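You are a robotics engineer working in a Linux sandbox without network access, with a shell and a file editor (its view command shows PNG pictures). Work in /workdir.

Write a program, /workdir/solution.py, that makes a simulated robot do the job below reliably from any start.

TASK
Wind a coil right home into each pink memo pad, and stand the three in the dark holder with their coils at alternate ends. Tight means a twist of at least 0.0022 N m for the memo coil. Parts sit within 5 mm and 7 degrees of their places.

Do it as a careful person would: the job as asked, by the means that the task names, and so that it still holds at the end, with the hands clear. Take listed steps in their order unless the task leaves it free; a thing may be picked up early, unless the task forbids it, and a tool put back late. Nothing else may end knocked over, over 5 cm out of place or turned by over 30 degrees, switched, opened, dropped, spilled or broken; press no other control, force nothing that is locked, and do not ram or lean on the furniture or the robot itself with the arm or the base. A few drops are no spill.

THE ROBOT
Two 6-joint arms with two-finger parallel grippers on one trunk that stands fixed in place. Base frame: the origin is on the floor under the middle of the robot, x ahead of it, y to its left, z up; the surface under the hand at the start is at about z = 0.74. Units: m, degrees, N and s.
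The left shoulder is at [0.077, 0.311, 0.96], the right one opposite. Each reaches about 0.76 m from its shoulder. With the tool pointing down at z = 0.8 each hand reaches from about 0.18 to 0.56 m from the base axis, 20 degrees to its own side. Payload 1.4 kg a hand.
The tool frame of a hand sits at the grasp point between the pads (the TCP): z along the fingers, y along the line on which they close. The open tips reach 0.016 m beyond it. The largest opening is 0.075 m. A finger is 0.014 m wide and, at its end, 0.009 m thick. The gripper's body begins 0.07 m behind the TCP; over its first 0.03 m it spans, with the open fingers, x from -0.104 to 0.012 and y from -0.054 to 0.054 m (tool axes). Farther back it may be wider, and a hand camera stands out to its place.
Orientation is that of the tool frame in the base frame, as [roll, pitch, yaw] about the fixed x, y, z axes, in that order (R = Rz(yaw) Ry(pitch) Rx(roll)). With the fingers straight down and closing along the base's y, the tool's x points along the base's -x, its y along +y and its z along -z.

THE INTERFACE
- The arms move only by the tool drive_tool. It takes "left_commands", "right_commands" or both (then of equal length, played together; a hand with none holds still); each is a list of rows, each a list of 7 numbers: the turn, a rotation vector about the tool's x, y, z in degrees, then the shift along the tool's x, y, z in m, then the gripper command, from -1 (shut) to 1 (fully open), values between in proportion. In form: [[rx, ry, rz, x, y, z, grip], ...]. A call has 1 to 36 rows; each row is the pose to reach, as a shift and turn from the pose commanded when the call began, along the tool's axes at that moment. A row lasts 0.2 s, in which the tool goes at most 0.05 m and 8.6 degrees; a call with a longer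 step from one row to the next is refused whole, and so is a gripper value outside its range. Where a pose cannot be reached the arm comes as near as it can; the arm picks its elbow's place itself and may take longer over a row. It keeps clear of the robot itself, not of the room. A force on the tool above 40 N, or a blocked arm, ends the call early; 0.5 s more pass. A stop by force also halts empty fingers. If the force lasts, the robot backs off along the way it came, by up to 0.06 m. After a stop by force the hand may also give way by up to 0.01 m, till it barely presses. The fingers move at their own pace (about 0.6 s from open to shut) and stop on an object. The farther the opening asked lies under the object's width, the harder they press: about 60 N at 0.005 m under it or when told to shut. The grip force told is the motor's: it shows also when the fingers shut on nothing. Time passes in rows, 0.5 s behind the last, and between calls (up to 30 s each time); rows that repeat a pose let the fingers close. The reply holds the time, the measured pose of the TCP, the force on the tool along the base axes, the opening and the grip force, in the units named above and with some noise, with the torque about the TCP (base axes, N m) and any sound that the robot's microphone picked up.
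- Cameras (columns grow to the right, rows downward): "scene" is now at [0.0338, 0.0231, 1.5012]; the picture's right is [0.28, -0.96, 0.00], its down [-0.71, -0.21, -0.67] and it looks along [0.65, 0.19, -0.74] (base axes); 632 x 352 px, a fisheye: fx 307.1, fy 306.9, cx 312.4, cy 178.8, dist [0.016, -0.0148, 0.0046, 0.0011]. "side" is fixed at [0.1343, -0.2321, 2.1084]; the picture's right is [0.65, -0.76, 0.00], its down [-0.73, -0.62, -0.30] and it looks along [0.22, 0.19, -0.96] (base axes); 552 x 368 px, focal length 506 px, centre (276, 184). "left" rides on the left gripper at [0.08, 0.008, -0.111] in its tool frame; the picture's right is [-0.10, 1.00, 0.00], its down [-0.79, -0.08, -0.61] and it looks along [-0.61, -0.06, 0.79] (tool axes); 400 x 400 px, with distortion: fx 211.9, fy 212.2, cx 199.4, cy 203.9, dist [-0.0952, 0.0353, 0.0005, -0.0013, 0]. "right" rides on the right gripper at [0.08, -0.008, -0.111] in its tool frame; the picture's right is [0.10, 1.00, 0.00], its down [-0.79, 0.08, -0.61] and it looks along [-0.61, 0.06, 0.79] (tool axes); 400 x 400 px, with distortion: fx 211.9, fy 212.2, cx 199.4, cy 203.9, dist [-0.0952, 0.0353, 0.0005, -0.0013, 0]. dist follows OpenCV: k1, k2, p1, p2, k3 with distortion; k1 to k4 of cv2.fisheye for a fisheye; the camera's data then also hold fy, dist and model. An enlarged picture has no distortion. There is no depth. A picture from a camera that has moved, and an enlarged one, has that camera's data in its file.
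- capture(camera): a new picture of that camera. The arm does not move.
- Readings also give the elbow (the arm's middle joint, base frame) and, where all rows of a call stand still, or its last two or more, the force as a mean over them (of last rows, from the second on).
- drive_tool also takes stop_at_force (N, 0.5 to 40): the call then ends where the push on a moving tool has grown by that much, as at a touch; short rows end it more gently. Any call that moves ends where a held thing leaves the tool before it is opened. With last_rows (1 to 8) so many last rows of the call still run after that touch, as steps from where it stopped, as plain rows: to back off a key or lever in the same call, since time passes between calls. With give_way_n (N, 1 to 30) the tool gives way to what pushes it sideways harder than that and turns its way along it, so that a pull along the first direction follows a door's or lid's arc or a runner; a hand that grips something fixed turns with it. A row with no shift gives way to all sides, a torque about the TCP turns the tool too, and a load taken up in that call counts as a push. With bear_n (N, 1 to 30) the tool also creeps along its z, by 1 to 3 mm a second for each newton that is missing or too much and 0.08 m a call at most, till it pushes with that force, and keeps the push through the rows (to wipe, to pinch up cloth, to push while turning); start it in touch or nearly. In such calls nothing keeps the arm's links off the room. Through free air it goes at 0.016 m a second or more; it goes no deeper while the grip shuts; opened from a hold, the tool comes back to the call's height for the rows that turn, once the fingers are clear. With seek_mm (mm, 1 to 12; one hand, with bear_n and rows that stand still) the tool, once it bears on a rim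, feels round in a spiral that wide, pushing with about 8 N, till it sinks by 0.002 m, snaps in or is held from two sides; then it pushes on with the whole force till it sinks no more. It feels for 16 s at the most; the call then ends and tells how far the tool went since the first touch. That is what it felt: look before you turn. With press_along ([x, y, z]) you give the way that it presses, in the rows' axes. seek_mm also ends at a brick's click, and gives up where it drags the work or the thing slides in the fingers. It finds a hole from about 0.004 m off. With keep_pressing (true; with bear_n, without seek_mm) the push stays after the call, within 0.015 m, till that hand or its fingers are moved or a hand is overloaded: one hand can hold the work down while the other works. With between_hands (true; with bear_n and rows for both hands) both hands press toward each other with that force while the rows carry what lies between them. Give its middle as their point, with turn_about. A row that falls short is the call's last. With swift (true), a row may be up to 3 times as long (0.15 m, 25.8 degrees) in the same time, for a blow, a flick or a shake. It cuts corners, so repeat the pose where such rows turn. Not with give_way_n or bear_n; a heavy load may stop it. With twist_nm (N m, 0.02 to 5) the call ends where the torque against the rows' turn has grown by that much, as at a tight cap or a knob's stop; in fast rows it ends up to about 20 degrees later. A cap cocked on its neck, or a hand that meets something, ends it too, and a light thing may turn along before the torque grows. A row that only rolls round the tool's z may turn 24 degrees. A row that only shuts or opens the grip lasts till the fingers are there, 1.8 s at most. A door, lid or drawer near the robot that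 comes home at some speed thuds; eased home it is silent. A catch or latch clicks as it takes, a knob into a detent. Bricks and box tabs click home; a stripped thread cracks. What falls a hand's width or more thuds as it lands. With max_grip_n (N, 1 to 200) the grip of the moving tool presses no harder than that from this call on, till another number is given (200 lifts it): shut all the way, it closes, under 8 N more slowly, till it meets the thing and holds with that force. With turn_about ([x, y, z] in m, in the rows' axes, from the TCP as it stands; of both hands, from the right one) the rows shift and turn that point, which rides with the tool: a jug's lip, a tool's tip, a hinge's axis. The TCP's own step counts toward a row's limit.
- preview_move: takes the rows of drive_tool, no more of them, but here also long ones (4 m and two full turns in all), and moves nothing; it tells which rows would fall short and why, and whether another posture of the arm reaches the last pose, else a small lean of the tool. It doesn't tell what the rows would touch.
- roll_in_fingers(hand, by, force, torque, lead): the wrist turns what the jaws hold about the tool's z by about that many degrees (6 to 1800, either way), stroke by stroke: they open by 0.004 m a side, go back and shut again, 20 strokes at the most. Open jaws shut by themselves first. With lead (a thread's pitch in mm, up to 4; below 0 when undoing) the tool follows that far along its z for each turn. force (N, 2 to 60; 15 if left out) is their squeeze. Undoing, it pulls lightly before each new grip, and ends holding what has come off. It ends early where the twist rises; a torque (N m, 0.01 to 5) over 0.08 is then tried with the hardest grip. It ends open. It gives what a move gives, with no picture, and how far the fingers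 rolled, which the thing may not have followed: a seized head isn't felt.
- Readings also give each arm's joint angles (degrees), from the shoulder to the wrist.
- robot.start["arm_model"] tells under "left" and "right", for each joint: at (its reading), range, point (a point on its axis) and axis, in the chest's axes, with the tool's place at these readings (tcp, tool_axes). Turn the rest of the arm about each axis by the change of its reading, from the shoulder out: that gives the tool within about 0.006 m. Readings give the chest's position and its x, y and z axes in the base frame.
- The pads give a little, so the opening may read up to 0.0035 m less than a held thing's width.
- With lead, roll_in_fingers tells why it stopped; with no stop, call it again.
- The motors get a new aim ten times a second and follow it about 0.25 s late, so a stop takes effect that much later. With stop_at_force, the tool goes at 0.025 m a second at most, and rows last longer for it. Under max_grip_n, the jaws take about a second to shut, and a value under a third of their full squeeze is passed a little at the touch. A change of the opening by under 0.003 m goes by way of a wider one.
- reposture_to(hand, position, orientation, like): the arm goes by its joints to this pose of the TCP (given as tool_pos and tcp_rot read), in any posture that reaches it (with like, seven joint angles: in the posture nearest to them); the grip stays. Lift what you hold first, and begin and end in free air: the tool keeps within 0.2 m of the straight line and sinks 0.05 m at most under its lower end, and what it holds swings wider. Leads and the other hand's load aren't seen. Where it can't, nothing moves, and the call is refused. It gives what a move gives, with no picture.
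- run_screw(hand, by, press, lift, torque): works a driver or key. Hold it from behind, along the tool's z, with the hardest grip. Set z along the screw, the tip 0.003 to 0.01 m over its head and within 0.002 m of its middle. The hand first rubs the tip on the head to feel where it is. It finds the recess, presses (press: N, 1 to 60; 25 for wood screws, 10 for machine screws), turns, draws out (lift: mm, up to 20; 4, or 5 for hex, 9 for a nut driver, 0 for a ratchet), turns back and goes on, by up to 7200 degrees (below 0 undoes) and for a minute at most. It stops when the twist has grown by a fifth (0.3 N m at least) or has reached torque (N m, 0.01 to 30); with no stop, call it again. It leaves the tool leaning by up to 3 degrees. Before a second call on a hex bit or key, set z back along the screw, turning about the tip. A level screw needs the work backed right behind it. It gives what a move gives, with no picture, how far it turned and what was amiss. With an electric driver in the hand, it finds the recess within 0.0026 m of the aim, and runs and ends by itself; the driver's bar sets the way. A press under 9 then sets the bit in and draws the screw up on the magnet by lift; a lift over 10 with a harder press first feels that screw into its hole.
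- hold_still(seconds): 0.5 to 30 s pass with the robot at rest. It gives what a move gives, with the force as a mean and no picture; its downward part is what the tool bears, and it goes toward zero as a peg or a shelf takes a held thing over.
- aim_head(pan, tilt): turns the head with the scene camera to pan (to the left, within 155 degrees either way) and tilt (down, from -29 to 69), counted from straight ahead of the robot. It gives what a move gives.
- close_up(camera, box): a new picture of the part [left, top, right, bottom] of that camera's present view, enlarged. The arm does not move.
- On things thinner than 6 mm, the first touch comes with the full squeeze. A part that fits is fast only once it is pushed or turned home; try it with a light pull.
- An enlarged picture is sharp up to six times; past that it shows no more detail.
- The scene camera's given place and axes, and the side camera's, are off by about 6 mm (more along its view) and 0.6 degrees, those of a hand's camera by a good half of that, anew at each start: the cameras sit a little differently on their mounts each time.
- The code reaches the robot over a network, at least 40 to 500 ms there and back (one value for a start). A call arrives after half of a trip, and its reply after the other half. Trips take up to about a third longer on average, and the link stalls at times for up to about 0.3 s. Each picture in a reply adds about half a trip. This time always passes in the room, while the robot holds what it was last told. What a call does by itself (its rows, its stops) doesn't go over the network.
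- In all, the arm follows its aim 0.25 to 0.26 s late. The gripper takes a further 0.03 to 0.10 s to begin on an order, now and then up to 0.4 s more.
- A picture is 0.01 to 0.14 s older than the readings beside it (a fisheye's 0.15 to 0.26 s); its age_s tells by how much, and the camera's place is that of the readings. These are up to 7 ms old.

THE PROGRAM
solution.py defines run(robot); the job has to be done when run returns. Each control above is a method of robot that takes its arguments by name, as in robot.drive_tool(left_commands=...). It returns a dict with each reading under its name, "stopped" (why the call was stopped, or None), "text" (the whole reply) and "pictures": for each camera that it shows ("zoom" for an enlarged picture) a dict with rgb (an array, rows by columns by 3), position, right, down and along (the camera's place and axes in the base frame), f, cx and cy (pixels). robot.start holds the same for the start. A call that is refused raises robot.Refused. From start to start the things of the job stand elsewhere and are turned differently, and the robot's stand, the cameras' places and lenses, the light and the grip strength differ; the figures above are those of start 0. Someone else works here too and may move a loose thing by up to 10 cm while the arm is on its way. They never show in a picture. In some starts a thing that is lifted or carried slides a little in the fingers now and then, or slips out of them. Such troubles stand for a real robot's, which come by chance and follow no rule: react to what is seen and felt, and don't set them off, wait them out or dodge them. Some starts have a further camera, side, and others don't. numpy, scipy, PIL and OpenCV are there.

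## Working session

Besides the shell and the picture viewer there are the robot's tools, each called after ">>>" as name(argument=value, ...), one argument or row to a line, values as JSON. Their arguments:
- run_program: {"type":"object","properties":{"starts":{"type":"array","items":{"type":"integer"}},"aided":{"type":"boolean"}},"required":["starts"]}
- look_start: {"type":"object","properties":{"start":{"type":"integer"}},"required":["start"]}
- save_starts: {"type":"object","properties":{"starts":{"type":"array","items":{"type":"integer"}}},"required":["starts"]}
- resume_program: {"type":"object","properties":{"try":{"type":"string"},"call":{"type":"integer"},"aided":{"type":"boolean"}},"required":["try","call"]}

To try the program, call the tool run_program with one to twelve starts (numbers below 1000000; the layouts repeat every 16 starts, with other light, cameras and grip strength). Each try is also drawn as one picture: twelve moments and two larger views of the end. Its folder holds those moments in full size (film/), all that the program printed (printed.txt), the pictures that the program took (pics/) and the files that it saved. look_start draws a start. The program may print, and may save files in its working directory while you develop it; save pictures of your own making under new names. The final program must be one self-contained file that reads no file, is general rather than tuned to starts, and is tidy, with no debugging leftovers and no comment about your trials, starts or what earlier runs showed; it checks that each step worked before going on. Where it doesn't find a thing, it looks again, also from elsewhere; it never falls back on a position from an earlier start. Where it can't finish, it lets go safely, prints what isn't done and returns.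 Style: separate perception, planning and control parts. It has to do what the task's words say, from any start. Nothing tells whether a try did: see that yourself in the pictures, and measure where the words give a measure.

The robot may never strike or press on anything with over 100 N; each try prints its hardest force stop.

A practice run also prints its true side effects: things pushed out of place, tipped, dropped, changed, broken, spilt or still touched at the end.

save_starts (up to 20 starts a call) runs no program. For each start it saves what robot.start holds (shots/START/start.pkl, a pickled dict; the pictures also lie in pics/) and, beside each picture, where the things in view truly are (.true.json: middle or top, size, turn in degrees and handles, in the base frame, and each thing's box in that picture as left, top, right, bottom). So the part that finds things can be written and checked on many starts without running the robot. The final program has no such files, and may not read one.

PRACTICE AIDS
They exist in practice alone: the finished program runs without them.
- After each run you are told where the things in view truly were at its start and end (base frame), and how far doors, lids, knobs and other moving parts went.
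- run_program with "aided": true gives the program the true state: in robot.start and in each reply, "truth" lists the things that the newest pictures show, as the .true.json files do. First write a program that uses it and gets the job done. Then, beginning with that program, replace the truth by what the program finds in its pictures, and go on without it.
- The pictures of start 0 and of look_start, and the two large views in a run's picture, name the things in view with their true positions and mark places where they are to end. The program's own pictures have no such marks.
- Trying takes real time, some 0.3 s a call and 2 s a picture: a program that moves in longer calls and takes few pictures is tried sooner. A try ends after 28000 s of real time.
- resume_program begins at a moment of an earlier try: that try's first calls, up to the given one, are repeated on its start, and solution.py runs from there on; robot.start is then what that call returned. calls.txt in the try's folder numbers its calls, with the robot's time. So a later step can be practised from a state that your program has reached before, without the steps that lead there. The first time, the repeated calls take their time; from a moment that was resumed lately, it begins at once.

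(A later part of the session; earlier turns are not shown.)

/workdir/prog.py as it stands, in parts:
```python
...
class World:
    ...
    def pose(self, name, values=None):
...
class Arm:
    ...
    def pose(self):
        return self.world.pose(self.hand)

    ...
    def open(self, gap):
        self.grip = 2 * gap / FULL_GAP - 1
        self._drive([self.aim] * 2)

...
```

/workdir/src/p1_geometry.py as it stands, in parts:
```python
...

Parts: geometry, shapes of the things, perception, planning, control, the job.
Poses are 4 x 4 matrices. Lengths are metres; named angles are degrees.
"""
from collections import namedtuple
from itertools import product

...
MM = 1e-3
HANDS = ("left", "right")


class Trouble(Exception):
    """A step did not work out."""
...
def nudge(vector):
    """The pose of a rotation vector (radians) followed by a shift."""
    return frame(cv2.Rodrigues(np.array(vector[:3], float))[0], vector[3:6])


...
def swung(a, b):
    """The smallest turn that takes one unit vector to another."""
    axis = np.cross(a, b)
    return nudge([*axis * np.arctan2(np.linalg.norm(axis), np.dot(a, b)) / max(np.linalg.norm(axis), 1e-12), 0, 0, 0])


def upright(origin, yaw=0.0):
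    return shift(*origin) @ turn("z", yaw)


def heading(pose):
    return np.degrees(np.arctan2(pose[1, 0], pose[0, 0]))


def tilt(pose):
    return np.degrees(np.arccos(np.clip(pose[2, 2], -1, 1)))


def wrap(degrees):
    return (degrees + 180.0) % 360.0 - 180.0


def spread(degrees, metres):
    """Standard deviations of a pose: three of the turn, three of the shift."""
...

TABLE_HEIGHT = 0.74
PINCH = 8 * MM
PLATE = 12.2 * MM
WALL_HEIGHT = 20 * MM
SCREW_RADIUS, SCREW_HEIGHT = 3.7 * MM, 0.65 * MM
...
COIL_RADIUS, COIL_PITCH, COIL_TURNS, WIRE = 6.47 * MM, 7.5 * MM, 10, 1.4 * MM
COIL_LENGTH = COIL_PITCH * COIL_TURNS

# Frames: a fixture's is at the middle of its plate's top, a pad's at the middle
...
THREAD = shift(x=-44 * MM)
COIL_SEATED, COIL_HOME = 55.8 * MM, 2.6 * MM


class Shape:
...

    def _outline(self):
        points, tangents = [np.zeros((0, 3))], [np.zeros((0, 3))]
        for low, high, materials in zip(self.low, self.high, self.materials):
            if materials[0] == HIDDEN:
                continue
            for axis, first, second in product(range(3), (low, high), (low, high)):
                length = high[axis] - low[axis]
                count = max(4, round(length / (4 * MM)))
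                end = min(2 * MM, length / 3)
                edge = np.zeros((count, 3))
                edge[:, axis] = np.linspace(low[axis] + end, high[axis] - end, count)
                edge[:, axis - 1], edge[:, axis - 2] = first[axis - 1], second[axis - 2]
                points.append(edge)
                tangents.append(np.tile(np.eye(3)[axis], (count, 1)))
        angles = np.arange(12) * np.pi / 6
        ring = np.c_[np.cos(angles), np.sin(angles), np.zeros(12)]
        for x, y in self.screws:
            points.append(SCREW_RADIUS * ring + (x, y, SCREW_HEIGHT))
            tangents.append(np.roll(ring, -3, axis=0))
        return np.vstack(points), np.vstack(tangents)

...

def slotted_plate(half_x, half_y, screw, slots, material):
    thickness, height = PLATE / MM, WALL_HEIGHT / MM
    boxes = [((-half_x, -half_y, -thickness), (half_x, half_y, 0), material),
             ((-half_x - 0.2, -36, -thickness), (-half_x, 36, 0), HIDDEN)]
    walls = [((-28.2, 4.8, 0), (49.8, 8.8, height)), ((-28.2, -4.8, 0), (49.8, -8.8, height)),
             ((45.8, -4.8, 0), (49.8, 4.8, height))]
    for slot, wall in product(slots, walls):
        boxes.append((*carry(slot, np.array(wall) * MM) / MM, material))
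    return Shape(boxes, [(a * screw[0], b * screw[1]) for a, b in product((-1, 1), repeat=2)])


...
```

```bash
cd /workdir; cat src/p4_planning.py src/p5_control.py
```

```text
# ---------------------------------------------------------------------------
# Planning
# ---------------------------------------------------------------------------

FINGERS_DOWN = turn("y", 180)
SIDE = {"left": 1, "right": -1}
COIL_PINCH, PAD_PINCH = 15 * MM, 20 * MM


def hand_at(point, yaw, lean, roll=0.0):
    """The tool pose that pinches at a point; its fingers lean from straight down towards the yaw."""
    return upright(point, yaw) @ turn("x", roll) @ turn("y", -lean) @ FINGERS_DOWN @ shift(z=-PINCH)


def hand_terms(pose):
    """The point, yaw, lean and roll that give a tool pose."""
    yaw, roll, pitch = Rotation.from_matrix((pose @ FINGERS_DOWN)[:3, :3]).as_euler("ZXY", degrees=True)
    return np.r_[carry(pose, (0, 0, PINCH)), yaw, -pitch, roll]


def glide(start, goal, step, degrees=7.5):
    """Evenly spaced poses after start up to goal. The yaw never goes round behind the hand."""
    first, last = hand_terms(start), hand_terms(goal)
    swing = abs(last - first)[3:]
    way = np.linalg.norm((last - first)[:3])
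    count = int(np.ceil(max(1, way / step, np.hypot(swing[0] + swing[2], swing[1]) / degrees)))
    return [hand_at(terms[:3], *terms[3:]) for terms in np.linspace(first, last, count + 1)[1:]]


def raised(pose, height):
    return shift(z=height) @ pose


class Planner:
    """Chooses hand poses that the arms can reach."""

    SPARE = 4.0
    STRAIGHTEST_ELBOW = np.radians(32)

    def __init__(self, world):
        self.world = world

    def joints_for(self, hand, pose):
        """The joint readings at which the tool is truly at a pose, or None if there are none."""
        chain, errors = self.world.chains[hand], self.world.joint_errors(hand)
        seed = chain.home.copy()
        offset, home = pose[:2, 3] - chain.points[0, :2], chain.points[3, :2] - chain.points[0, :2]
        swing = np.arctan2(offset[1], offset[0]) - np.arctan2(home[1], home[0])
        seed[0] += swing * chain.axes[0, 2]
        seed[5] += (np.radians(hand_terms(pose)[3] - hand_terms(chain.home_tool)[3]) - swing) * chain.axes[5, 2]
        joints = chain.solve(pose, seed)
        return None if joints is None else joints - errors

    def reaches(self, hand, *poses):
        for pose in poses:
            joints = self.joints_for(hand, pose)
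            if (joints is None or self.world.chains[hand].margin(joints) < self.SPARE
                    or joints[2] < self.STRAIGHTEST_ELBOW):
                return False
        return True

    def command(self, hand, pose):
        """The pose to ask for, in the robot's own readings, so that the tool truly gets to a pose."""
        joints = self.joints_for(hand, pose)
        if joints is None:
            raise Trouble(f"the {hand} hand cannot reach {np.round(pose[:3, 3], 3)}")
        return self.world.chains[hand].tool(joints)

    def parking(self, hand):
        return hand_at((0.27, SIDE[hand] * 0.46, 0.97), 0, 0)

    def view_of(self, hand, point, yaw, lean, distance):
        """A pose from which the hand's camera sees a point, or None."""
        for slant in range(lean, 46, 10):
            pose = hand_at(point, yaw, slant) @ shift(z=-distance)
            if self.reaches(hand, pose):
                return pose
        return None

    def strokes(self, hand, thread):
        """Lean, first yaw and last yaw of the longest winding stroke about a pad's thread."""
        ends = [carry(thread, (0, 0, height)) for height in (PAD_HEIGHT + 14 * MM, PAD_HEIGHT + COIL_LENGTH)]
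        options = []
        for lean in (15, 20, 25, 30):
            first = None
            for yaw in range(90, -131, -10):
                if not self.reaches(hand, *(hand_at(point, yaw, lean) for point in ends)):
                    first = None
                    continue
                first = yaw if first is None else first
                options.append((min(first - yaw, 200) - 4 * lean, -abs(first + yaw + 40), lean, first, yaw))
        if not options or max(options)[3] - max(options)[4] < 60:
            raise Trouble("a pad is out of reach for winding")
        return max(options)[2:]

    def entry_yaw(self, hand, thread, strokes):
        """The yaw at which to bring a coil over a thread."""
        lean, first, last = strokes
        point = carry(thread, (0, 0, PAD_HEIGHT + COIL_LENGTH + 5 * MM))
        for yaw in range(min(first, 40), last + 80, -10):
            if self.reaches(hand, hand_at(point, yaw, lean)):
                return yaw
        return min(first, last + 90)

    def coil_grip(self, hand, coil, lean):
        """The tool pose at which to take a standing coil."""
        point = carry(coil, (0, 0, COIL_LENGTH - COIL_PINCH))
        for slant, yaw in product((lean, lean + 5), (20, -20, 0, -45, 45, -70)):
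            grip = hand_at(point, yaw, slant)
            if self.reaches(hand, grip, raised(grip, 85 * MM)):
                return grip
        raise Trouble("a coil is out of reach")

    def pad_grip(self, hand, pad, place):
        """A grip across a pad's faces, in the pad's frame, that serves both where it is and at a place."""
        for lean, yaw in product((10, 15, 20, 25), (0, 180)):
            grip = hand_at((0, 0, PAD_HEIGHT - PAD_PINCH), yaw, lean)
            if self.reaches(hand, *(raised(pose @ grip, height) for pose in (pad, place) for height in (0, 55 * MM))):
                return grip
        return None

    def passing_place(self, pad, slot):
        """Where on the cloth the left hand can stand a pad for the right hand to take on to a slot."""
        rack, table = self.world.pose("rack"), self.world.pose("table")[2, 3]
        for y, yaw in product((0.02, 0.06, -0.02, 0.1), (-80, -100, -60, -40, -20, 0)):
            place = upright((rack[0, 3] - 0.165, y, table), yaw)
            if self.pad_grip("left", pad, place) is not None and self.pad_grip("right", place, slot) is not None:
                return place
        raise Trouble("there is no place to pass a pad from hand to hand")


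# ---------------------------------------------------------------------------
# Control
# ---------------------------------------------------------------------------

FULL_GAP = 75 * MM
BRISK, STEADY, GENTLE, CREEPING = 30 * MM, 12 * MM, 6 * MM, 2 * MM
TOUCH, CONTACT = 3.5, 6.0


class Arm:
    """Drives one arm to true poses; the planner turns those into the robot's own."""

    def __init__(self, robot, hand, world, planner):
        self.robot, self.hand, self.world, self.planner = robot, hand, world, planner
        self.aim = world.arms[hand].tool
        self.grip = 2 * min(world.arms[hand].gap, FULL_GAP) / FULL_GAP - 1
        self.force = np.zeros(3)

    @property
    def pose(self):
        return self.world.pose(self.hand)

    @property
    def gap(self):
        return self.world.arms[self.hand].gap

    @property
    def pressing(self):
        return np.linalg.norm(self.force) > CONTACT

    def _drive(self, aims, **options):
        """Play poses as rows, each relative to the aim at which its call begins."""
        for first in range(0, len(aims), 36):
            batch = aims[first:first + 36]
            steps = [inverse(self.aim) @ aim for aim in batch]
            rows = [[*Rotation.from_matrix(step[:3, :3]).as_rotvec(degrees=True).tolist(),
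                     *step[:3, 3].tolist(), float(self.grip)] for step in steps]
            try:
                reply = self.robot.drive_tool(**{f"{self.hand}_commands": rows}, **options)
            except self.robot.Refused as refusal:
                raise Trouble(f"a move of the {self.hand} arm was refused: {refusal}") from refusal
            self.world.note(reply)
            self.force = np.array(reply.get(f"{self.hand}_mean force", reply[f"{self.hand}_ft_force"]))
            self.aim, reading = batch[-1], self.world.arms[self.hand].tool
            distance, angle = apart(self.aim, reading)
            LOG("      drive", self.hand, len(rows), STEP(reading, self.aim), self.force, self.gap, reply["stopped"] or "")
            if reply["stopped"] or (not self.pressing and (distance > 6 * MM or angle > 2)):
                self.aim = reading
            if reply["stopped"]:
                raise Trouble(f"the {self.hand} arm was stopped: {reply['stopped']}")

    def follow(self, poses):
        """Go through true poses, passing over any on the way that are out of reach."""
        aims = [self.aim]
        for pose in [pose for pose in poses[:-1] if self.planner.joints_for(self.hand, pose) is not None] + poses[-1:]:
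            aims += glide(aims[-1], self.planner.command(self.hand, pose), 45 * MM, 8.2)
        self._drive(aims[1:] + aims[-1:])

    def go(self, *goals, step=BRISK):
        """Go along straight legs through some poses, by at most step in a row."""
        for legs, tolerance in ((goals, 6 * MM), (goals[-1:], 12 * MM)):
            poses = [self.pose @ inverse(self.world.arms[self.hand].tool) @ self.aim]
            for goal in legs:
                poses += glide(poses[-1], goal, step)
            self.follow(poses[1:])
            if apart(self.pose, goals[-1])[0] < (12 * MM if self.pressing else tolerance):
                return
            if self.pressing:
                break
        raise Trouble(f"the {self.hand} hand did not get to where it was sent")

    def settle(self, goal, tolerance, about=None):
        """Lead the aim on until the readings agree with a pose nearby, or the hand meets something.

        The tolerance holds at the origin and along the axes of a pose that rides with the tool.
        """
        lever = np.eye(4) if about is None else inverse(goal) @ about
        wanted = self.planner.command(self.hand, goal) @ lever
        for _ in range(10):
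            miss = difference(inverse(self.world.arms[self.hand].tool @ lever) @ wanted, np.eye(4))
            if self.pressing or (abs(miss) < tolerance).all():
                return
            aim = self.aim @ lever @ nudge(0.7 * miss * (abs(miss) > tolerance / 2)) @ inverse(lever)
            self._drive(glide(self.aim, aim, STEADY) + [aim])

    def creep(self, way):
        """A short straight move of the aim, which keeps the lead that it has been given."""
        step = difference(*(self.planner.command(self.hand, pose) for pose in (shift(*way) @ self.pose, self.pose)))
        count = int(np.linalg.norm(way) / CREEPING) + 1
        aims = [displaced(self.aim, part * step) for part in np.linspace(0, 1, count + 1)[1:]]
        self._drive(aims + aims[-1:] * 3)

    def touch_down(self, depth):
        """Lower what is held until it bears, which should be after about that depth."""
        free, start = min(self.force[2], 1.0), self.pose[2, 3]
        step = depth - 1 * MM
        while self.force[2] - free < TOUCH:
            if start - self.pose[2, 3] > depth + 15 * MM:
                raise Trouble(f"the {self.hand} hand met nothing to set its load on")
            self.creep((0, 0, -max(step, 1.5 * MM)))
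            step = 0.0

    def open(self, gap):
        self.grip = 2 * gap / FULL_GAP - 1
        self._drive([self.aim] * 2)

    def shut(self, force):
        self.grip = -1.0
        self._drive([self.aim] * 2, max_grip_n=force)
```

```bash
cd /workdir; cat src/p6_job.py; cat src/dev.py
```

```text
# ---------------------------------------------------------------------------
# The job
# ---------------------------------------------------------------------------

COIL_FORCE, PAD_FORCE = 8, 20
COIL_GAP, PAD_GAP = 28 * MM, 22 * MM
CLEAR_HEIGHT = 0.14
NEAR_ENOUGH = spread(0.8, 0.8 * MM)
OVER_THREAD = spread(0.8, (0.5 * MM, 0.5 * MM, 1.2 * MM))
OVER_SLOT = spread((0.6, 0.8, 0.2), (1.2 * MM, 0.25 * MM, 1.5 * MM))


class Job:
    def __init__(self, robot):
        self.robot = robot
        self.world = World(robot.start)
        self.eyes = Eyes(robot, self.world)
        self.planner = Planner(self.world)
        self.arms = {hand: Arm(robot, hand, self.world, self.planner) for hand in HANDS}

    def travel(self, arm, goal):
        """Take an empty hand over the top of everything to a pose."""
        level = self.world.pose("table")[2, 3] + CLEAR_HEIGHT
        rise, drop = (raised(pose, max(0.0, level - pose[2, 3])) for pose in (arm.pose, goal))
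        arm.go(rise, drop, goal)

    def park(self, arm):
        self.travel(arm, self.planner.parking(arm.hand))

    def find_fixtures(self):
        for arm in self.arms.values():
            self.park(arm)
        for pan, pitch in ((0, 55), (20, 50), (-20, 50), (0, 42), (0, 66)):
            self.world.note(self.robot.aim_head(pan=pan, tilt=pitch))
            self.world.note(self.robot.hold_still(seconds=0.5))
            if self.eyes.survey():
                return
        raise Trouble("the rack, the holder and the coils' board were not all found")

    def calibrate(self, arm, fixture):
        """Look at a fixture from several sides, to learn how the arm and its camera are off."""
        seen = 0
        for yaw, lean, distance in ((0, 15, 0.17), (40, 25, 0.13), (-45, 15, 0.14), (-90, 25, 0.12), (-20, 35, 0.13),
                                    (20, 15, 0.2), (-60, 25, 0.19), (0, 35, 0.18), (-30, 5, 0.15)):
            pose = self.planner.view_of(arm.hand, self.world.pose(fixture)[:3, 3], yaw * SIDE[arm.hand], lean, distance)
            if pose is not None:
                self.travel(arm, pose)
                seen += self.world.observe(self.eyes.capture(arm.hand), search=0.06 if seen else 0.15)
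            if seen == 5:
                return
        if seen < 3:
            raise Trouble(f"the {arm.hand} hand's camera did not find the {fixture}")

    # -- winding -------------------------------------------------------------

    def look_at(self, arm, *names):
        return self.eyes.look(arm.hand, np.vstack([self.eyes.around(name) for name in names]))

    def take_coil(self, arm, coil, lean):
        grip = self.planner.coil_grip(arm.hand, self.world.pose(coil), lean)
        arm.open(35 * MM)
        self.travel(arm, raised(grip, 30 * MM))
        if not self.eyes.see_coil(self.look_at(arm, coil), coil):
            raise Trouble(f"{coil} is not on its peg")
        grip = self.planner.coil_grip(arm.hand, self.world.pose(coil), lean)
        arm.go(grip, step=GENTLE)
        arm.settle(grip, NEAR_ENOUGH)
        arm.shut(COIL_FORCE)
        if abs(arm.gap - 2 * COIL_RADIUS - WIRE) > 3 * MM:
            raise Trouble(f"{coil} is not between the fingers")
        self.world.put(coil, arm.hand)
        arm.go(raised(grip, 35 * MM), step=GENTLE)
        arm.go(raised(grip, 85 * MM), step=STEADY)

    def look_at_thread(self, arm, coil, pad):
        sight = self.eyes.look(arm.hand, np.vstack([self.eyes.around(coil), carry(self.world.pose(pad), [
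            (-PAD_LENGTH / 2, 0, PAD_HEIGHT / 2), (0, 0, PAD_HEIGHT)])]))
        if not self.eyes.see_pad(sight, pad):
            raise Trouble(f"{pad} is not in its slot")
        seen = self.eyes.see_coil(sight, coil)
        if seen is None:
            raise Trouble(f"{coil} is not where it should be")
        LOG("   coil on thread", STEP(inverse(self.world.pose(pad) @ THREAD) @ self.world.pose(coil), np.eye(4)))
        return seen

    def start_coil(self, arm, coil, pad, strokes):
        lean, first, last = strokes
        yaw = self.planner.entry_yaw(arm.hand, self.world.pose(pad) @ THREAD, strokes)

        def over_thread(height):
            held = inverse(self.world.pose(coil)) @ arm.pose
            point = carry(self.world.pose(pad) @ THREAD, (0, 0, PAD_HEIGHT)) + (0, 0, height)
            return upright(point, yaw - hand_terms(held)[3]) @ held

        arm.go(over_thread(20 * MM), over_thread(14 * MM), step=STEADY)
        self.look_at_thread(arm, coil, pad)
        self.world.centre_on(arm.hand, carry(self.world.pose(coil), (0, 0, COIL_LENGTH - COIL_PINCH)))
        arm.go(over_thread(3 * MM), step=CREEPING)
        for _ in range(4):
            arm.settle(over_thread(3 * MM), OVER_THREAD, self.world.pose(coil))
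            self.look_at_thread(arm, coil, pad)
            miss = (self.world.pose(coil) - self.world.pose(pad) @ THREAD @ shift(z=PAD_HEIGHT))[:2, 3]
            if np.linalg.norm(miss) < 1.0 * MM:
                break
        seated = over_thread(COIL_SEATED - PAD_HEIGHT)
        arm.go(seated, step=CREEPING)
        axis = upright(self.world.pose(coil)[:3, 3])
        arm.follow([axis @ screwed(-angle) @ inverse(axis) @ seated for angle in np.linspace(0, yaw - last, int((yaw - last) / 7.5) + 2)[1:]])
        self.look_at_thread(arm, coil, pad)
        self.world.put(coil, pad)
        if self.turns_left(coil, pad) > (COIL_SEATED - COIL_HOME - 1.2 * MM) / COIL_PITCH:
            raise Trouble(f"{coil} did not enter {pad}")

    def turns_left(self, coil, pad):
        return ((inverse(self.world.pose(pad)) @ self.world.pose(coil))[2, 3] - COIL_HOME) / COIL_PITCH

    def stroke(self, arm, coil, pad, strokes, degrees):
        """Take a new grip on the coil, turn it clockwise and let go."""
        lean, _, last = strokes
        room = self.turns_left(coil, pad) * COIL_PITCH
        height = max(COIL_HOME + room + COIL_LENGTH - COIL_PINCH, PAD_HEIGHT + 15 * MM)
        point = carry(self.world.pose(pad) @ THREAD, (0, 0, height))
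        arm.go(hand_at(point, last + degrees, lean))
        arm.shut(COIL_FORCE)
        if abs(arm.gap - 2 * COIL_RADIUS - WIRE) > 3 * MM:
            raise Trouble(f"{coil} is not between the fingers")
        angles = np.linspace(0, degrees, int(degrees / 7.5) + 2)[1:]
        drops = np.minimum(angles / 360 * COIL_PITCH, max(room, 0.0))
        arm.follow([hand_at(point - (0, 0, drop), last + degrees - angle, lean) for angle, drop in zip(angles, drops)])
        arm.open(COIL_GAP)
        self.world.put(coil, pad, self.world.pose(coil) @ screwed(-drops[-1] / COIL_PITCH * 360))

    def wind(self, arm, coil, pad, strokes):
        span = strokes[1] - strokes[2]
        arm.open(COIL_GAP)
        for count in range(60):
            before = self.turns_left(coil, pad) * 360
            self.stroke(arm, coil, pad, strokes, span)
            if count % 3 == 0 or before < 2 * span:
                self.look_at_thread(arm, coil, pad)
            after = self.turns_left(coil, pad) * 360
            LOG("   wind", round(before), round(after), span)
            if after < 100 and before - after < 0.4 * span:
                break
        seen = self.world.things[coil][1]
        self.world.things[coil] = (pad, THREAD @ upright((0, 0, seen[2, 3]), heading(seen)) @ screwed(-after))
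        arm.go(raised(arm.pose, 30 * MM), step=STEADY)

    def bind(self, coil, pad):
        arm = self.arms["left"]
        strokes = self.planner.strokes(arm.hand, self.world.pose(pad) @ THREAD)
        LOG("bind", coil, pad, strokes)
        self.take_coil(arm, coil, strokes[0])
        self.start_coil(arm, coil, pad, strokes)
        self.wind(arm, coil, pad, strokes)

    # -- standing the pads in the holder -------------------------------------

    def see_bound_pad(self, arm, pad):
        coil = next(name for name in self.world.things if self.world.bearer(name) == pad)
        if not self.eyes.see_pad(self.look_at(arm, pad, coil), pad, coil):
            raise Trouble(f"{pad} is not where it should be")

    def grip_pad(self, arm, pad, place):
        grip = self.planner.pad_grip(arm.hand, self.world.pose(pad), place)
        LOG("take", pad, arm.hand, hand_terms(grip))
        arm.open(PAD_GAP + 6 * MM * (self.world.bearer(pad) != "holder"))
        self.travel(arm, raised(self.world.pose(pad) @ grip, 55 * MM))
        self.see_bound_pad(arm, pad)
        goal = self.world.pose(pad) @ grip
        arm.go(raised(goal, 35 * MM), goal, step=GENTLE)
        arm.settle(goal, NEAR_ENOUGH)
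        arm.shut(PAD_FORCE)
        if abs(arm.gap - PAD_THICKNESS) > 3 * MM:
            raise Trouble(f"{pad} is not between the fingers")
        self.world.put(pad, arm.hand)

    def holding(self, arm, pad, pose):
        """The tool pose that has the held pad at a pose."""
        return pose @ inverse(self.world.pose(pad)) @ arm.pose

    def carry_pad(self, arm, pad, place):
        """Carry low, and round the front of the fixtures."""
        level = self.world.pose("rack")[2, 3] + WALL_HEIGHT + 18 * MM
        front = self.world.pose("rack")[0, 3] - 0.14
        start = self.world.pose(pad)
        arm.go(raised(arm.pose, level - start[2, 3]), step=GENTLE)
        legs = [upright((min(pose[0, 3], front), pose[1, 3], level), heading(pose)) for pose in (start, place)]
        legs.append(raised(place, level - place[2, 3]))
        arm.go(*(self.holding(arm, pad, pose) for pose in legs), step=20 * MM)
        self.see_bound_pad(arm, pad)

    def let_go_of_pad(self, arm, pad, bearer):
        self.world.put(pad, bearer)
        arm.open(PAD_GAP)
        arm.go(raised(arm.pose, 55 * MM), step=GENTLE)
        self.see_bound_pad(arm, pad)

    def stand_on_cloth(self, arm, pad, place):
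        self.carry_pad(arm, pad, place)
        over = self.holding(arm, pad, raised(place, 12 * MM))
        arm.go(over, step=GENTLE)
        arm.settle(over, NEAR_ENOUGH)
        arm.touch_down(self.world.pose(pad)[2, 3] - place[2, 3] - 4 * MM)
        LOG("   down", (self.world.pose(pad)[:3, 3] - place[:3, 3]) * 1e3)
        self.let_go_of_pad(arm, pad, "table")

    def offset(self, pad, slot):
        return inverse(self.world.pose("holder") @ slot) @ self.world.pose(pad)

    def align_over_slot(self, arm, pad, slot):
        def over():
            place = self.world.pose("holder") @ slot @ shift(x=-6 * MM, z=WALL_HEIGHT + 6 * MM)
            return self.holding(arm, pad, place), place

        arm.go(over()[0], step=CREEPING * 2)
        for _ in range(5):
            goal, place = over()
            arm.settle(goal, OVER_SLOT, place)
            self.see_bound_pad(arm, pad)
            ends = carry(self.offset(pad, slot), [(-22 * MM, 0, 0), (PAD_LENGTH / 2, 0, 0)])
            LOG("   ends", (ends * 1e3).ravel())
            if abs(ends[:, 1]).max() < 0.4 * MM and ends[1, 0] < PAD_LENGTH / 2 - 3 * MM:
                break

    def slide_up_to_stop(self, arm, pad, slot, height):
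        x, _, z = self.offset(pad, slot)[:3, 3]
        arm.creep((self.world.pose("holder") @ slot)[:3, :3] @ (-1 * MM - x, 0, height - z))
        arm.touch_down(self.offset(pad, slot)[2, 3] - 1 * MM)
        LOG("   down", self.offset(pad, slot)[:3, 3] * 1e3)
        self.let_go_of_pad(arm, pad, "holder")
        LOG("   in slot", STEP(self.offset(pad, slot), np.eye(4)))

    def stand_in_holder(self, arm, pad, slot):
        self.carry_pad(arm, pad, self.world.pose("holder") @ slot @ shift(x=-6 * MM))
        self.world.centre_on(arm.hand, carry(self.world.pose(pad), (0, 0, PAD_HEIGHT - PAD_PINCH)))
        for aside in (0, 0, 0.6, -0.6, 1.2, -1.2):
            self.align_over_slot(arm, pad, slot @ shift(y=aside * MM))
            for height in (WALL_HEIGHT - 5 * MM, WALL_HEIGHT - 11 * MM):
                if not arm.pressing:
                    arm.creep((0, 0, height - self.offset(pad, slot)[2, 3]))
            LOG("   entry", self.offset(pad, slot)[:3, 3] * 1e3, arm.force)
            if self.offset(pad, slot)[2, 3] < WALL_HEIGHT - 7 * MM:
                break
        else:
            raise Trouble(f"{pad} does not go into its slot")
        self.see_bound_pad(arm, pad)
        self.slide_up_to_stop(arm, pad, slot, 6 * MM)
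        for _ in range(2):
            if abs(self.offset(pad, slot)[0, 3]) > 3 * MM:
                self.grip_pad(arm, pad, self.world.pose(pad))
                self.slide_up_to_stop(arm, pad, slot, 3 * MM)

    def move_pad(self, pad, slot):
        left, right = self.arms["left"], self.arms["right"]
        goal = self.world.pose("holder") @ slot
        if self.planner.pad_grip("right", self.world.pose(pad), goal) is None:
            place = self.planner.passing_place(self.world.pose(pad), goal)
            LOG("passing", place[:3, 3], heading(place))
            self.park(right)
            self.grip_pad(left, pad, place)
            self.stand_on_cloth(left, pad, place)
        self.park(left)
        self.grip_pad(right, pad, goal)
        self.stand_in_holder(right, pad, slot)

    def run(self):
        left, right = self.arms["left"], self.arms["right"]
        self.find_fixtures()
        self.calibrate(right, "holder")
        self.park(right)
        self.calibrate(left, "rack")
        for number in (1, 2, 3):
            self.bind(f"coil {number}", f"pad {number}")
        for number in (1, 3, 2):
            self.move_pad(f"pad {number}", HOLDER_SLOTS[number - 1])
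        self.park(right)


def run(robot):
    Job(robot).run()

# ---- development wrapper ----
import pickle as _pk, time as _time, traceback as _tb, os as _os
np.set_printoptions(precision=2, suppress=True, linewidth=200)
_LOGF = [None]
def LOG(*a): print(*a, file=_LOGF[0], flush=True)
def STEP(a, b):
    d = difference(a, b)
    return "deg %s mm %s" % (np.degrees(d[:3]), d[3:] * 1e3)
def _pack(r):
    r = dict(r)
    if r.get("pictures"):
        r["pictures"] = {k: {**p, "rgb": cv2.imencode(".png", p["rgb"])[1].tobytes()} for k, p in r["pictures"].items()}
    return r
def _unpack(r):
    r = dict(r)
    if r.get("pictures"):
        r["pictures"] = {k: {**p, "rgb": cv2.imdecode(np.frombuffer(p["rgb"], np.uint8), 1)} for k, p in r["pictures"].items()}
    return r
class EndOfTape(BaseException): pass
class Proxy:
    def __init__(s, robot, tape=None, n=0):
        s._r = robot; s._tape = tape; s._n = n; s._out = []
        s.Refused = robot.Refused if robot else type("Refused", (Exception,), {})
        s.start = _unpack(tape[0][2]) if tape else robot.start
        s._out.append(("start", {}, _pack(s.start))); s._truth = {}
    def __getattr__(s, name):
        def call(**kw):
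            i = len(s._out)
            if i <= s._n and i < len(s._tape):
                if s._tape[i][0] != name and name == "drive_tool":
                    LOG("      (replay: extra drive)"); return _unpack([c for c in s._out if c[0] in ("drive_tool", "start")][-1][2])
                while s._tape[i][0] != name:
                    LOG("      (replay: skipped %d %s)" % (i, s._tape[i][0])); s._out.append(s._tape[i]); i += 1
                    if i >= len(s._tape): raise EndOfTape()
                r = _unpack(s._tape[i][2]); s._out.append(s._tape[i])
            elif s._r is None: raise EndOfTape()
            else:
                r = getattr(s._r, name)(**kw); s._out.append((name, kw, _pack(r)))
            if name in ("capture", "close_up"):
                LOG("      #%d %s %s" % (i, name, kw))
                if name == "close_up" and "truth" in r:
                    LOG("        truth", "; ".join("%s %s y%s t%s f%s" % (t["name"][-4:], t["centre"], t["yaw"], t["tilt"], t["foot_top_z"][0]) for t in r["truth"] if "leaflet" not in t["name"]))
            for k in r:
                if "sound" in k: LOG("      #%d SOUND" % i, r[k])
            return r
        return call
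_run = run
def run(robot):
    import copy
    tape = _pk.load(open("/workdir/runs/%s/tape.pkl" % RESUME[0], "rb")) if RESUME else None
    p = Proxy(robot, tape, RESUME[1] if RESUME else 0)
    _LOGF[0] = open("log.txt", "w"); snaps = []
    def wrap(m):
        orig = getattr(Eyes, m)
        def f(self, sight, *a, **k):
            w = self.world
            snaps.append((len(p._out) - 1, m, a, copy.deepcopy(dict(values=w.values, covariance=w.covariance, things=w.things, playing=w.playing, arms={h: tuple(x) for h, x in w.arms.items()}))))
            return orig(self, sight, *a, **k)
        setattr(Eyes, m, f)
    wrap("see_pad"); wrap("see_coil")
    t0 = _time.time()
    try: _run(p)
    except Exception: LOG(_tb.format_exc()); print(_tb.format_exc()[-260:])
    finally:
        _pk.dump(p._out, open("tape.pkl", "wb")); _pk.dump(snaps, open("snaps.pkl", "wb")); print("real %.0f s" % (_time.time() - t0))
RESUME = None
```

```bash
cd /workdir; cat ev.py; ls runs | tail -14; for s in 12 13 14 15 16 17 18 19 20 21 22 23; do f=runs/019_start$s/log.txt; echo "$s: entries $(grep -c '   entry' $f) takes $(grep -c '^take' $f) ends $(grep -c '   ends' $f) winds $(grep -c '   wind' $f) sounds $(grep -c SOUND $f) obsfail $(awk '/observe/ && ($3 < 25 || $3 < 0.45*$4)' $f | wc -l) $(tail -1 runs/019_start$s/calls.txt | cut -c1-40)"; done
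```

```text
import sys,re
# compact view of a log: ev.py RUN from_pattern nlines
import os
p=f'runs/{sys.argv[1]}/log.txt'
if not os.path.exists(p): p=f'runs/{sys.argv[1]}/printed.txt'
L=open(p).read().splitlines()
pat=sys.argv[2]; n=int(sys.argv[3]); skip=sys.argv[4].split(',') if len(sys.argv)>4 else []
i=[k for k,l in enumerate(L) if re.search(pat,l)][0]
out=[l for l in L[i:] if not any(s in l for s in skip+['capture'])]
print("\n".join(re.sub(r'\s+',' ',l)[:260] for l in out[:n]))
018_start8
018_start9
019_start12
019_start13
019_start14
019_start15
019_start16
019_start17
019_start18
019_start19
019_start20
019_start21
019_start22
019_start23
12: entries 3 takes 5 ends 9 winds 47 sounds 0 obsfail 0 521 1224.6 s drive_tool
13: entries 3 takes 6 ends 11 winds 38 sounds 0 obsfail 0 496 1207.9 s drive_tool
14: entries 3 takes 6 ends 9 winds 38 sounds 0 obsfail 0 493 1376.8 s drive_tool
15: entries 3 takes 6 ends 5 winds 38 sounds 0 obsfail 0 469 1245.9 s drive_tool
16: entries 3 takes 5 ends 11 winds 44 sounds 0 obsfail 0 528 1267.4 s drive_tool
17: entries 3 takes 5 ends 11 winds 45 sounds 0 obsfail 0 534 1197.4 s drive_tool
18: entries 3 takes 5 ends 9 winds 41 sounds 0 obsfail 0 476 1210.5 s drive_tool
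19: entries 3 takes 6 ends 11 winds 38 sounds 0 obsfail 0 511 1251.2 s drive_tool
20: entries 3 takes 5 ends 7 winds 40 sounds 0 obsfail 0 461 1162.4 s drive_tool
21: entries 3 takes 6 ends 11 winds 40 sounds 0 obsfail 0 532 1210.9 s drive_tool
22: entries 3 takes 5 ends 10 winds 40 sounds 0 obsfail 0 478 1261.2 s drive_tool
23: entries 3 takes 5 ends 14 winds 39 sounds 0 obsfail 0 558 1245.2 s drive_tool
```

```bash
cd /workdir; cat runs/019_start12/printed.txt | cut -c1-300 | tail -30; ls runs/019_start12; grep -h "   wind" runs/019_start1[2-5]/log.txt | awk '{printf "%s/%s/%s ", $2,$3,$4} END {print ""}' | fold -w 200
```

```text
real 1032 s
calls.txt
film
film.png
log.txt
pics
printed.txt
snaps.pkl
solution.py
tape.pkl
2487/2286/120 2286/2166/120 2166/2046/120 2046/1920/120 1920/1800/120 1800/1680/120 1680/1564/120 1564/1444/120 1444/1324/120 1324/1191/120 1191/1071/120 1071/951/120 951/836/120 836/716/120 716/596/1
20 596/470/120 470/350/120 350/230/120 230/118/120 118/-1/120 -1/-6/120 2431/2198/200 2198/1998/200 1998/1798/200 1798/1563/200 1563/1363/200 1363/1163/200 1163/951/200 951/751/200 751/551/200 551/306
/200 306/97/200 97/-35/200 -35/-38/200 2457/2216/200 2216/2017/200 2017/1817/200 1817/1610/200 1610/1410/200 1410/1210/200 1210/1004/200 1004/804/200 804/604/200 604/384/200 384/168/200 168/27/200 27/
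27/200 2421/2194/200 2194/1995/200 1995/1795/200 1795/1588/200 1588/1388/200 1388/1188/200 1188/959/200 959/759/200 759/559/200 559/308/200 308/94/200 94/0/200 0/10/200 2430/2181/220 2181/1961/220 196
1/1741/220 1741/1519/220 1519/1299/220 1299/1080/220 1080/837/220 837/617/220 617/397/220 397/170/220 170/15/220 15/25/220 2445/2211/210 2211/2001/210 2001/1791/210 1791/1582/210 1582/1372/210 1372/11
62/210 1162/929/210 929/719/210 719/509/210 509/294/210 294/89/210 89/-39/210 -39/-44/210 2404/2177/200 2177/1977/200 1977/1777/200 1777/1587/200 1587/1387/200 1387/1187/200 1187/978/200 978/778/200 7
78/578/200 578/324/200 324/109/200 109/-13/200 -13/-4/200 2408/2181/220 2181/1961/220 1961/1741/220 1741/1501/220 1501/1281/220 1281/1061/220 1061/840/220 840/620/220 620/400/220 400/188/220 188/14/22
0 14/19/220 2446/2207/210 2207/1997/210 1997/1787/210 1787/1567/210 1567/1357/210 1357/1147/210 1147/933/210 933/723/210 723/513/210 513/289/210 289/89/210 89/-31/210 -31/-54/210 2406/2190/200 2190/19
90/200 1990/1790/200 1790/1594/200 1594/1394/200 1394/1194/200 1194/966/200 966/766/200 766/566/200 566/334/200 334/130/200 130/-4/200 -4/0/200 2431/2190/220 2190/1971/220 1971/1751/220 1751/1521/220 
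1521/1301/220 1301/1081/220 1081/850/220 850/630/220 630/410/220 410/179/220 179/18/220 18/-44/220 2436/2209/210 2209/1999/210 1999/1789/210 1789/1574/210 1574/1364/210 1364/1154/210 1154/930/210 930/
720/210 720/510/210 510/296/210 296/78/210 78/-38/210 -38/-41/210 
```

```bash
cd /workdir; echo "coil fits (agree sought plainness): lowest ratio"; grep -h "^   coil \[" runs/019_start*/log.txt | tr -d '[]' | awk '{print $2/$3, $2, $3, $4}' | sort -n | head -8; echo "lowest plainness"; grep -h "^   coil \[" runs/019_start*/log.txt | tr -d '[]' | awk '{print $4}' | sort -n | awk '{a[NR]=$1} END {print NR, a[1], a[int(NR*.02)], a[int(NR*.05)], a[int(NR*.1)], a[int(NR*.25)], a[int(NR*.5)]}'; echo "max forces"; python3 - <<'E'
import re,glob,numpy as np
for f in sorted(glob.glob('runs/019_start*/log.txt')):
    m=[]
    for i,l in enumerate(open(f)):
        if l.strip().startswith('drive'):
            v=re.findall(r'\[([^\]]*)\]',l)
            F=np.array(v[2].split(),float); m.append((np.linalg.norm(F),i))
    m.sort(reverse=True)
    print(f[5:16], [(round(a,1),i) for a,i in m[:4]])
E
grep -h "in slot" runs/019_start*/log.txt | sed 's/ \+/ /g' | cut -c1-80 | head -40
```

```text
coil fits (agree sought plainness): lowest ratio
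0.875 105 120 3.6
0.891304 82 92 1.9
0.896341 147 164 2.6
0.901961 92 102 0.0
0.903226 84 93 1.2
0.904255 85 94 1.7
0.909091 90 99 2.4
0.911243 154 169 4.4
lowest plainness
413 -0.5 0.1 0.6 1.2 3.1 4.4
max forces
019_start12 [(np.float64(6.1), 1121), (np.float64(5.7), 807), (np.float64(5.3), 864), (np.float64(5.2), 1221)]
019_start13 [(np.float64(6.9), 86), (np.float64(5.0), 798), (np.float64(4.4), 612), (np.float64(4.3), 741)]
019_start14 [(np.float64(7.4), 1033), (np.float64(6.6), 527), (np.float64(6.0), 616), (np.float64(5.7), 513)]
019_start15 [(np.float64(7.0), 901), (np.float64(6.2), 607), (np.float64(4.9), 958), (np.float64(4.7), 1082)]
019_start16 [(np.float64(7.0), 1007), (np.float64(5.8), 884), (np.float64(4.8), 1263), (np.float64(4.1), 824)]
019_start17 [(np.float64(7.7), 786), (np.float64(5.1), 330), (np.float64(5.0), 1056), (np.float64(4.9), 730)]
019_start18 [(np.float64(8.6), 704), (np.float64(6.2), 1142), (np.float64(5.3), 269), (np.float64(4.6), 765)]
019_start19 [(np.float64(6.2), 1038), (np.float64(5.5), 845), (np.float64(5.2), 790), (np.float64(5.2), 1266)]
019_start20 [(np.float64(6.1), 539), (np.float64(6.1), 754), (np.float64(5.4), 697), (np.float64(5.4), 1088)]
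019_start21 [(np.float64(5.8), 1093), (np.float64(4.9), 838), (np.float64(4.4), 897), (np.float64(4.3), 81)]
019_start22 [(np.float64(9.8), 779), (np.float64(5.6), 836), (np.float64(5.5), 939), (np.float64(4.8), 994)]
019_start23 [(np.float64(6.7), 1144), (np.float64(6.1), 135), (np.float64(5.4), 886), (np.float64(4.9), 1086)]
 in slot deg [0.23 0.13 0.17] mm [-1.01 0.06 -0.08]
 in slot deg [-0.16 0.06 0.22] mm [-1.52 0.11 -0.04]
 in slot deg [ 0.12 -0.01 -0.15] mm [-1.86 -0.02 -0.03]
 in slot deg [-0.37 0.16 0.09] mm [-0.94 -0.92 -0.03]
 in slot deg [-0.43 0.17 -0.17] mm [-2.09 -0.06 -0.04]
 in slot deg [ 0.08 -0.07 -0.12] mm [-1.9 -0.14 -0.04]
 in slot deg [-0.49 0.2 0.29] mm [-1.4 0. -0.01]
 in slot deg [-0.1 0.31 -0.01] mm [-1.64 0.24 -0.02]
 in slot deg [-0.06 -0.01 0.09] mm [-0.81 -0.04 -0.02]
 in slot deg [-0.43 0.15 -0.19] mm [-1.89 -0.2 -0.08]
 in slot deg [ 0.16 0.04 -0.05] mm [-1.84 0. -0.01]
 in slot deg [-0.1 -0.03 0.43] mm [-2.25 -0.12 -0.03]
 in slot deg [ 0.36 0.26 -0.14] mm [-0.66 0.51 -0.03]
 in slot deg [-0.25 0.07 -0.34] mm [-1.27 -0.31 -0.06]
 in slot deg [0.14 0.03 0.07] mm [-0.64 0.35 0. ]
 in slot deg [ 0.24 0.25 -0.04] mm [-1.83 -0.38 -0.04]
 in slot deg [-0.02 0.08 -0.23] mm [-1.66 0.5 -0.06]
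 in slot deg [ 0.1 -0.05 0.03] mm [-0.36 -0.38 -0.03]
 in slot deg [ 0.18 0.13 -0.1 ] mm [-0.55 0.67 0.05]
 in slot deg [0.37 0.02 0.05] mm [-0.75 0.73 0.05]
 in slot deg [-0.1 0.03 -0.1 ] mm [-1.79 -0.14 0.06]
 in slot deg [ 0.13 0.17 -0.01] mm [-2.24 0.71 0.01]
 in slot deg [ 0.38 0.22 -0.12] mm [-1.18 0.71 0.01]
 in slot deg [-0.15 -0.06 -0.3 ] mm [-2.1 0.22 -0.06]
 in slot deg [ 0.34 0.25 -0.03] mm [0.91 0.82 0.02]
 in slot deg [-0.47 0.06 0.07] mm [-0.9 0.04 -0. ]
 in slot deg [-0. 0.01 -0.3 ] mm [-2.7 0.04 0.01]
 in slot deg [ 0. 0.31 -0.05] mm [-1.51 0.54 -0.07]
 in slot deg [-0.16 0.18 0.02] mm [-1.93 -0.14 -0.04]
 in slot deg [-0.15 0.1 -0.34] mm [-1.38 0.13 0.04]
 in slot deg [0.36 0.16 0.1 ] mm [-0.86 0.71 -0.07]
 in slot deg [-0.13 0.05 -0.18] mm [-1.01 -0.39 -0.04]
 in slot deg [-0.09 0.03 -0.28] mm [-1.59 0.26 0.01]
 in slot deg [ 0.24 -0.11 -0.24] mm [-1.56 0.5 -0.03]
 in slot deg [-0.09 0.09 -0.24] mm [-1.1 0.2 -0. ]
 in slot deg [ 0.04 -0. 0.14] mm [-0.2 -0.05 0.02]
```

```bash
cd /workdir; rm -rf src_019; cp -r src src_019
python3 - <<'E'
import re
def sub(path, pairs):
    s = open(path).read()
    for a, b in pairs:
        assert s.count(a) == 1, (path, a, s.count(a))
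        s = s.replace(a, b)
    open(path, "w").write(s)

sub("src/p1_geometry.py", [
('''Parts: geometry, shapes of the things, perception, planning, control, the job.
Poses are 4 x 4 matrices. Lengths are metres; named angles are degrees.
"""
from collections import namedtuple
''', '''The left hand takes each coil off its peg and screws it into a pad that stands in the rack.
Each pad then goes to the holder in the right hand, by way of the cloth if that hand cannot
reach it. The hands' cameras guide every approach and keep the arms calibrated.

Parts: geometry, shapes of the things, perception, planning, control, the job.
Poses are 4 x 4 matrices. Lengths are in metres, and angles in degrees unless stated.
"""
from collections import namedtuple
from contextlib import suppress
'''),
('''HANDS = ("left", "right")
''', '''HANDS = ("left", "right")
PADS = ("pad 1", "pad 2", "pad 3")
COILS = ("coil 1", "coil 2", "coil 3")
'''),
('''    return nudge([*axis * np.arctan2(np.linalg.norm(axis), np.dot(a, b)) / max(np.linalg.norm(axis), 1e-12), 0, 0, 0])
''', '''    sine = max(np.linalg.norm(axis), 1e-12)
    return nudge([*axis / sine * np.arctan2(sine, np.dot(a, b)), 0, 0, 0])
'''),
('''def tilt(pose):
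    return np.degrees(np.arccos(np.clip(pose[2, 2], -1, 1)))


def wrap(degrees):
    return (degrees + 180.0) % 360.0 - 180.0


''', '''def levelled(pose):
    """The upright pose with the same heading, at zero height."""
    return upright((*pose[:2, 3], 0), heading(pose))


'''),
('''TABLE_HEIGHT = 0.74
PINCH = 8 * MM
PLATE = 12.2 * MM
''', '''TABLE_HEIGHT = 0.74
PINCH = 8 * MM  # from the TCP towards the fingertips, to where things are held
PLATE = 12.2 * MM
'''),
('''COIL_LENGTH = COIL_PITCH * COIL_TURNS
''', '''COIL_LENGTH, COIL_WIDTH = COIL_PITCH * COIL_TURNS, 2 * COIL_RADIUS + WIRE
'''),
('''COIL_SEATED, COIL_HOME = 55.8 * MM, 2.6 * MM
''', '''
# Heights of a coil's foot in its pad: at the first hole, and wound right home.
COIL_SEATED, COIL_HOME = 55.8 * MM, 2.6 * MM
'''),
('''    def _outline(self):
        points, tangents''', '''    def _outline(self):
        """Points and tangents along all edges."""
        points, tangents'''),
('''def slotted_plate(half_x, half_y, screw, slots, material):
''', '''def slotted_plate(half_x, half_y, screw, slots, material):
    """A plate with two side walls and an end stop for each slot; its near edge bears a label."""
'''),
])
E
grep -n "tilt(\|wrap(" src/p*.py; python3 rp.py 019_start12 1 >/dev/null 2>&1; cat rp.py | head -30
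```

```text
"""offline replay of a run's tape through the present program"""
import sys,pickle,io,contextlib
import prog
from prog import *
from PIL import Image
def tape(run): return pickle.load(open(f'/workdir/runs/{run}/tape.pkl','rb'))
def pic(t,i):
    r=prog._unpack(t[i][2]); return list(r['pictures'].values())[0]
def sheet(t,idx,out='/tmp/m1.png',cols=4,size=500):
    ims=[]
    for i in idx:
        im=pic(t,i)['rgb']; h,w=im.shape[:2]; s=size/max(h,w)
        a=np.zeros((size,size,3),np.uint8); b=cv2.resize(im,(int(w*s),int(h*s)),interpolation=cv2.INTER_CUBIC); a[:b.shape[0],:b.shape[1]]=b
        cv2.putText(a,str(i),(5,18),0,.6,(255,255,0),2); ims.append(a)
    while len(ims)%cols: ims.append(ims[0]*0)
    Image.fromarray(np.vstack([np.hstack(ims[k:k+cols]) for k in range(0,len(ims),cols)])).save(out)
def replay(run,n=10**6,quiet=False):
    t=tape(run); p=Proxy(None,t,n); j=Job(p)
    try:
        with contextlib.redirect_stdout(io.StringIO() if quiet else sys.stdout): j.run()
    except EndOfTape: pass
    return j
def main():
    t=tape(sys.argv[1])
    if len(sys.argv)>2: sheet(t,[int(a) for a in sys.argv[2:]])
    else: print([(i,c[0][:3]) for i,c in enumerate(t) if c[0] in('capture','close_up')])
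def snaps(run):
    """yields (index, method, args, eyes, sight)"""
    t=tape(run); start=prog._unpack(t[0][2])
    for i,m,a,st in pickle.load(open(f'/workdir/runs/{run}/snaps.pkl','rb')):
```

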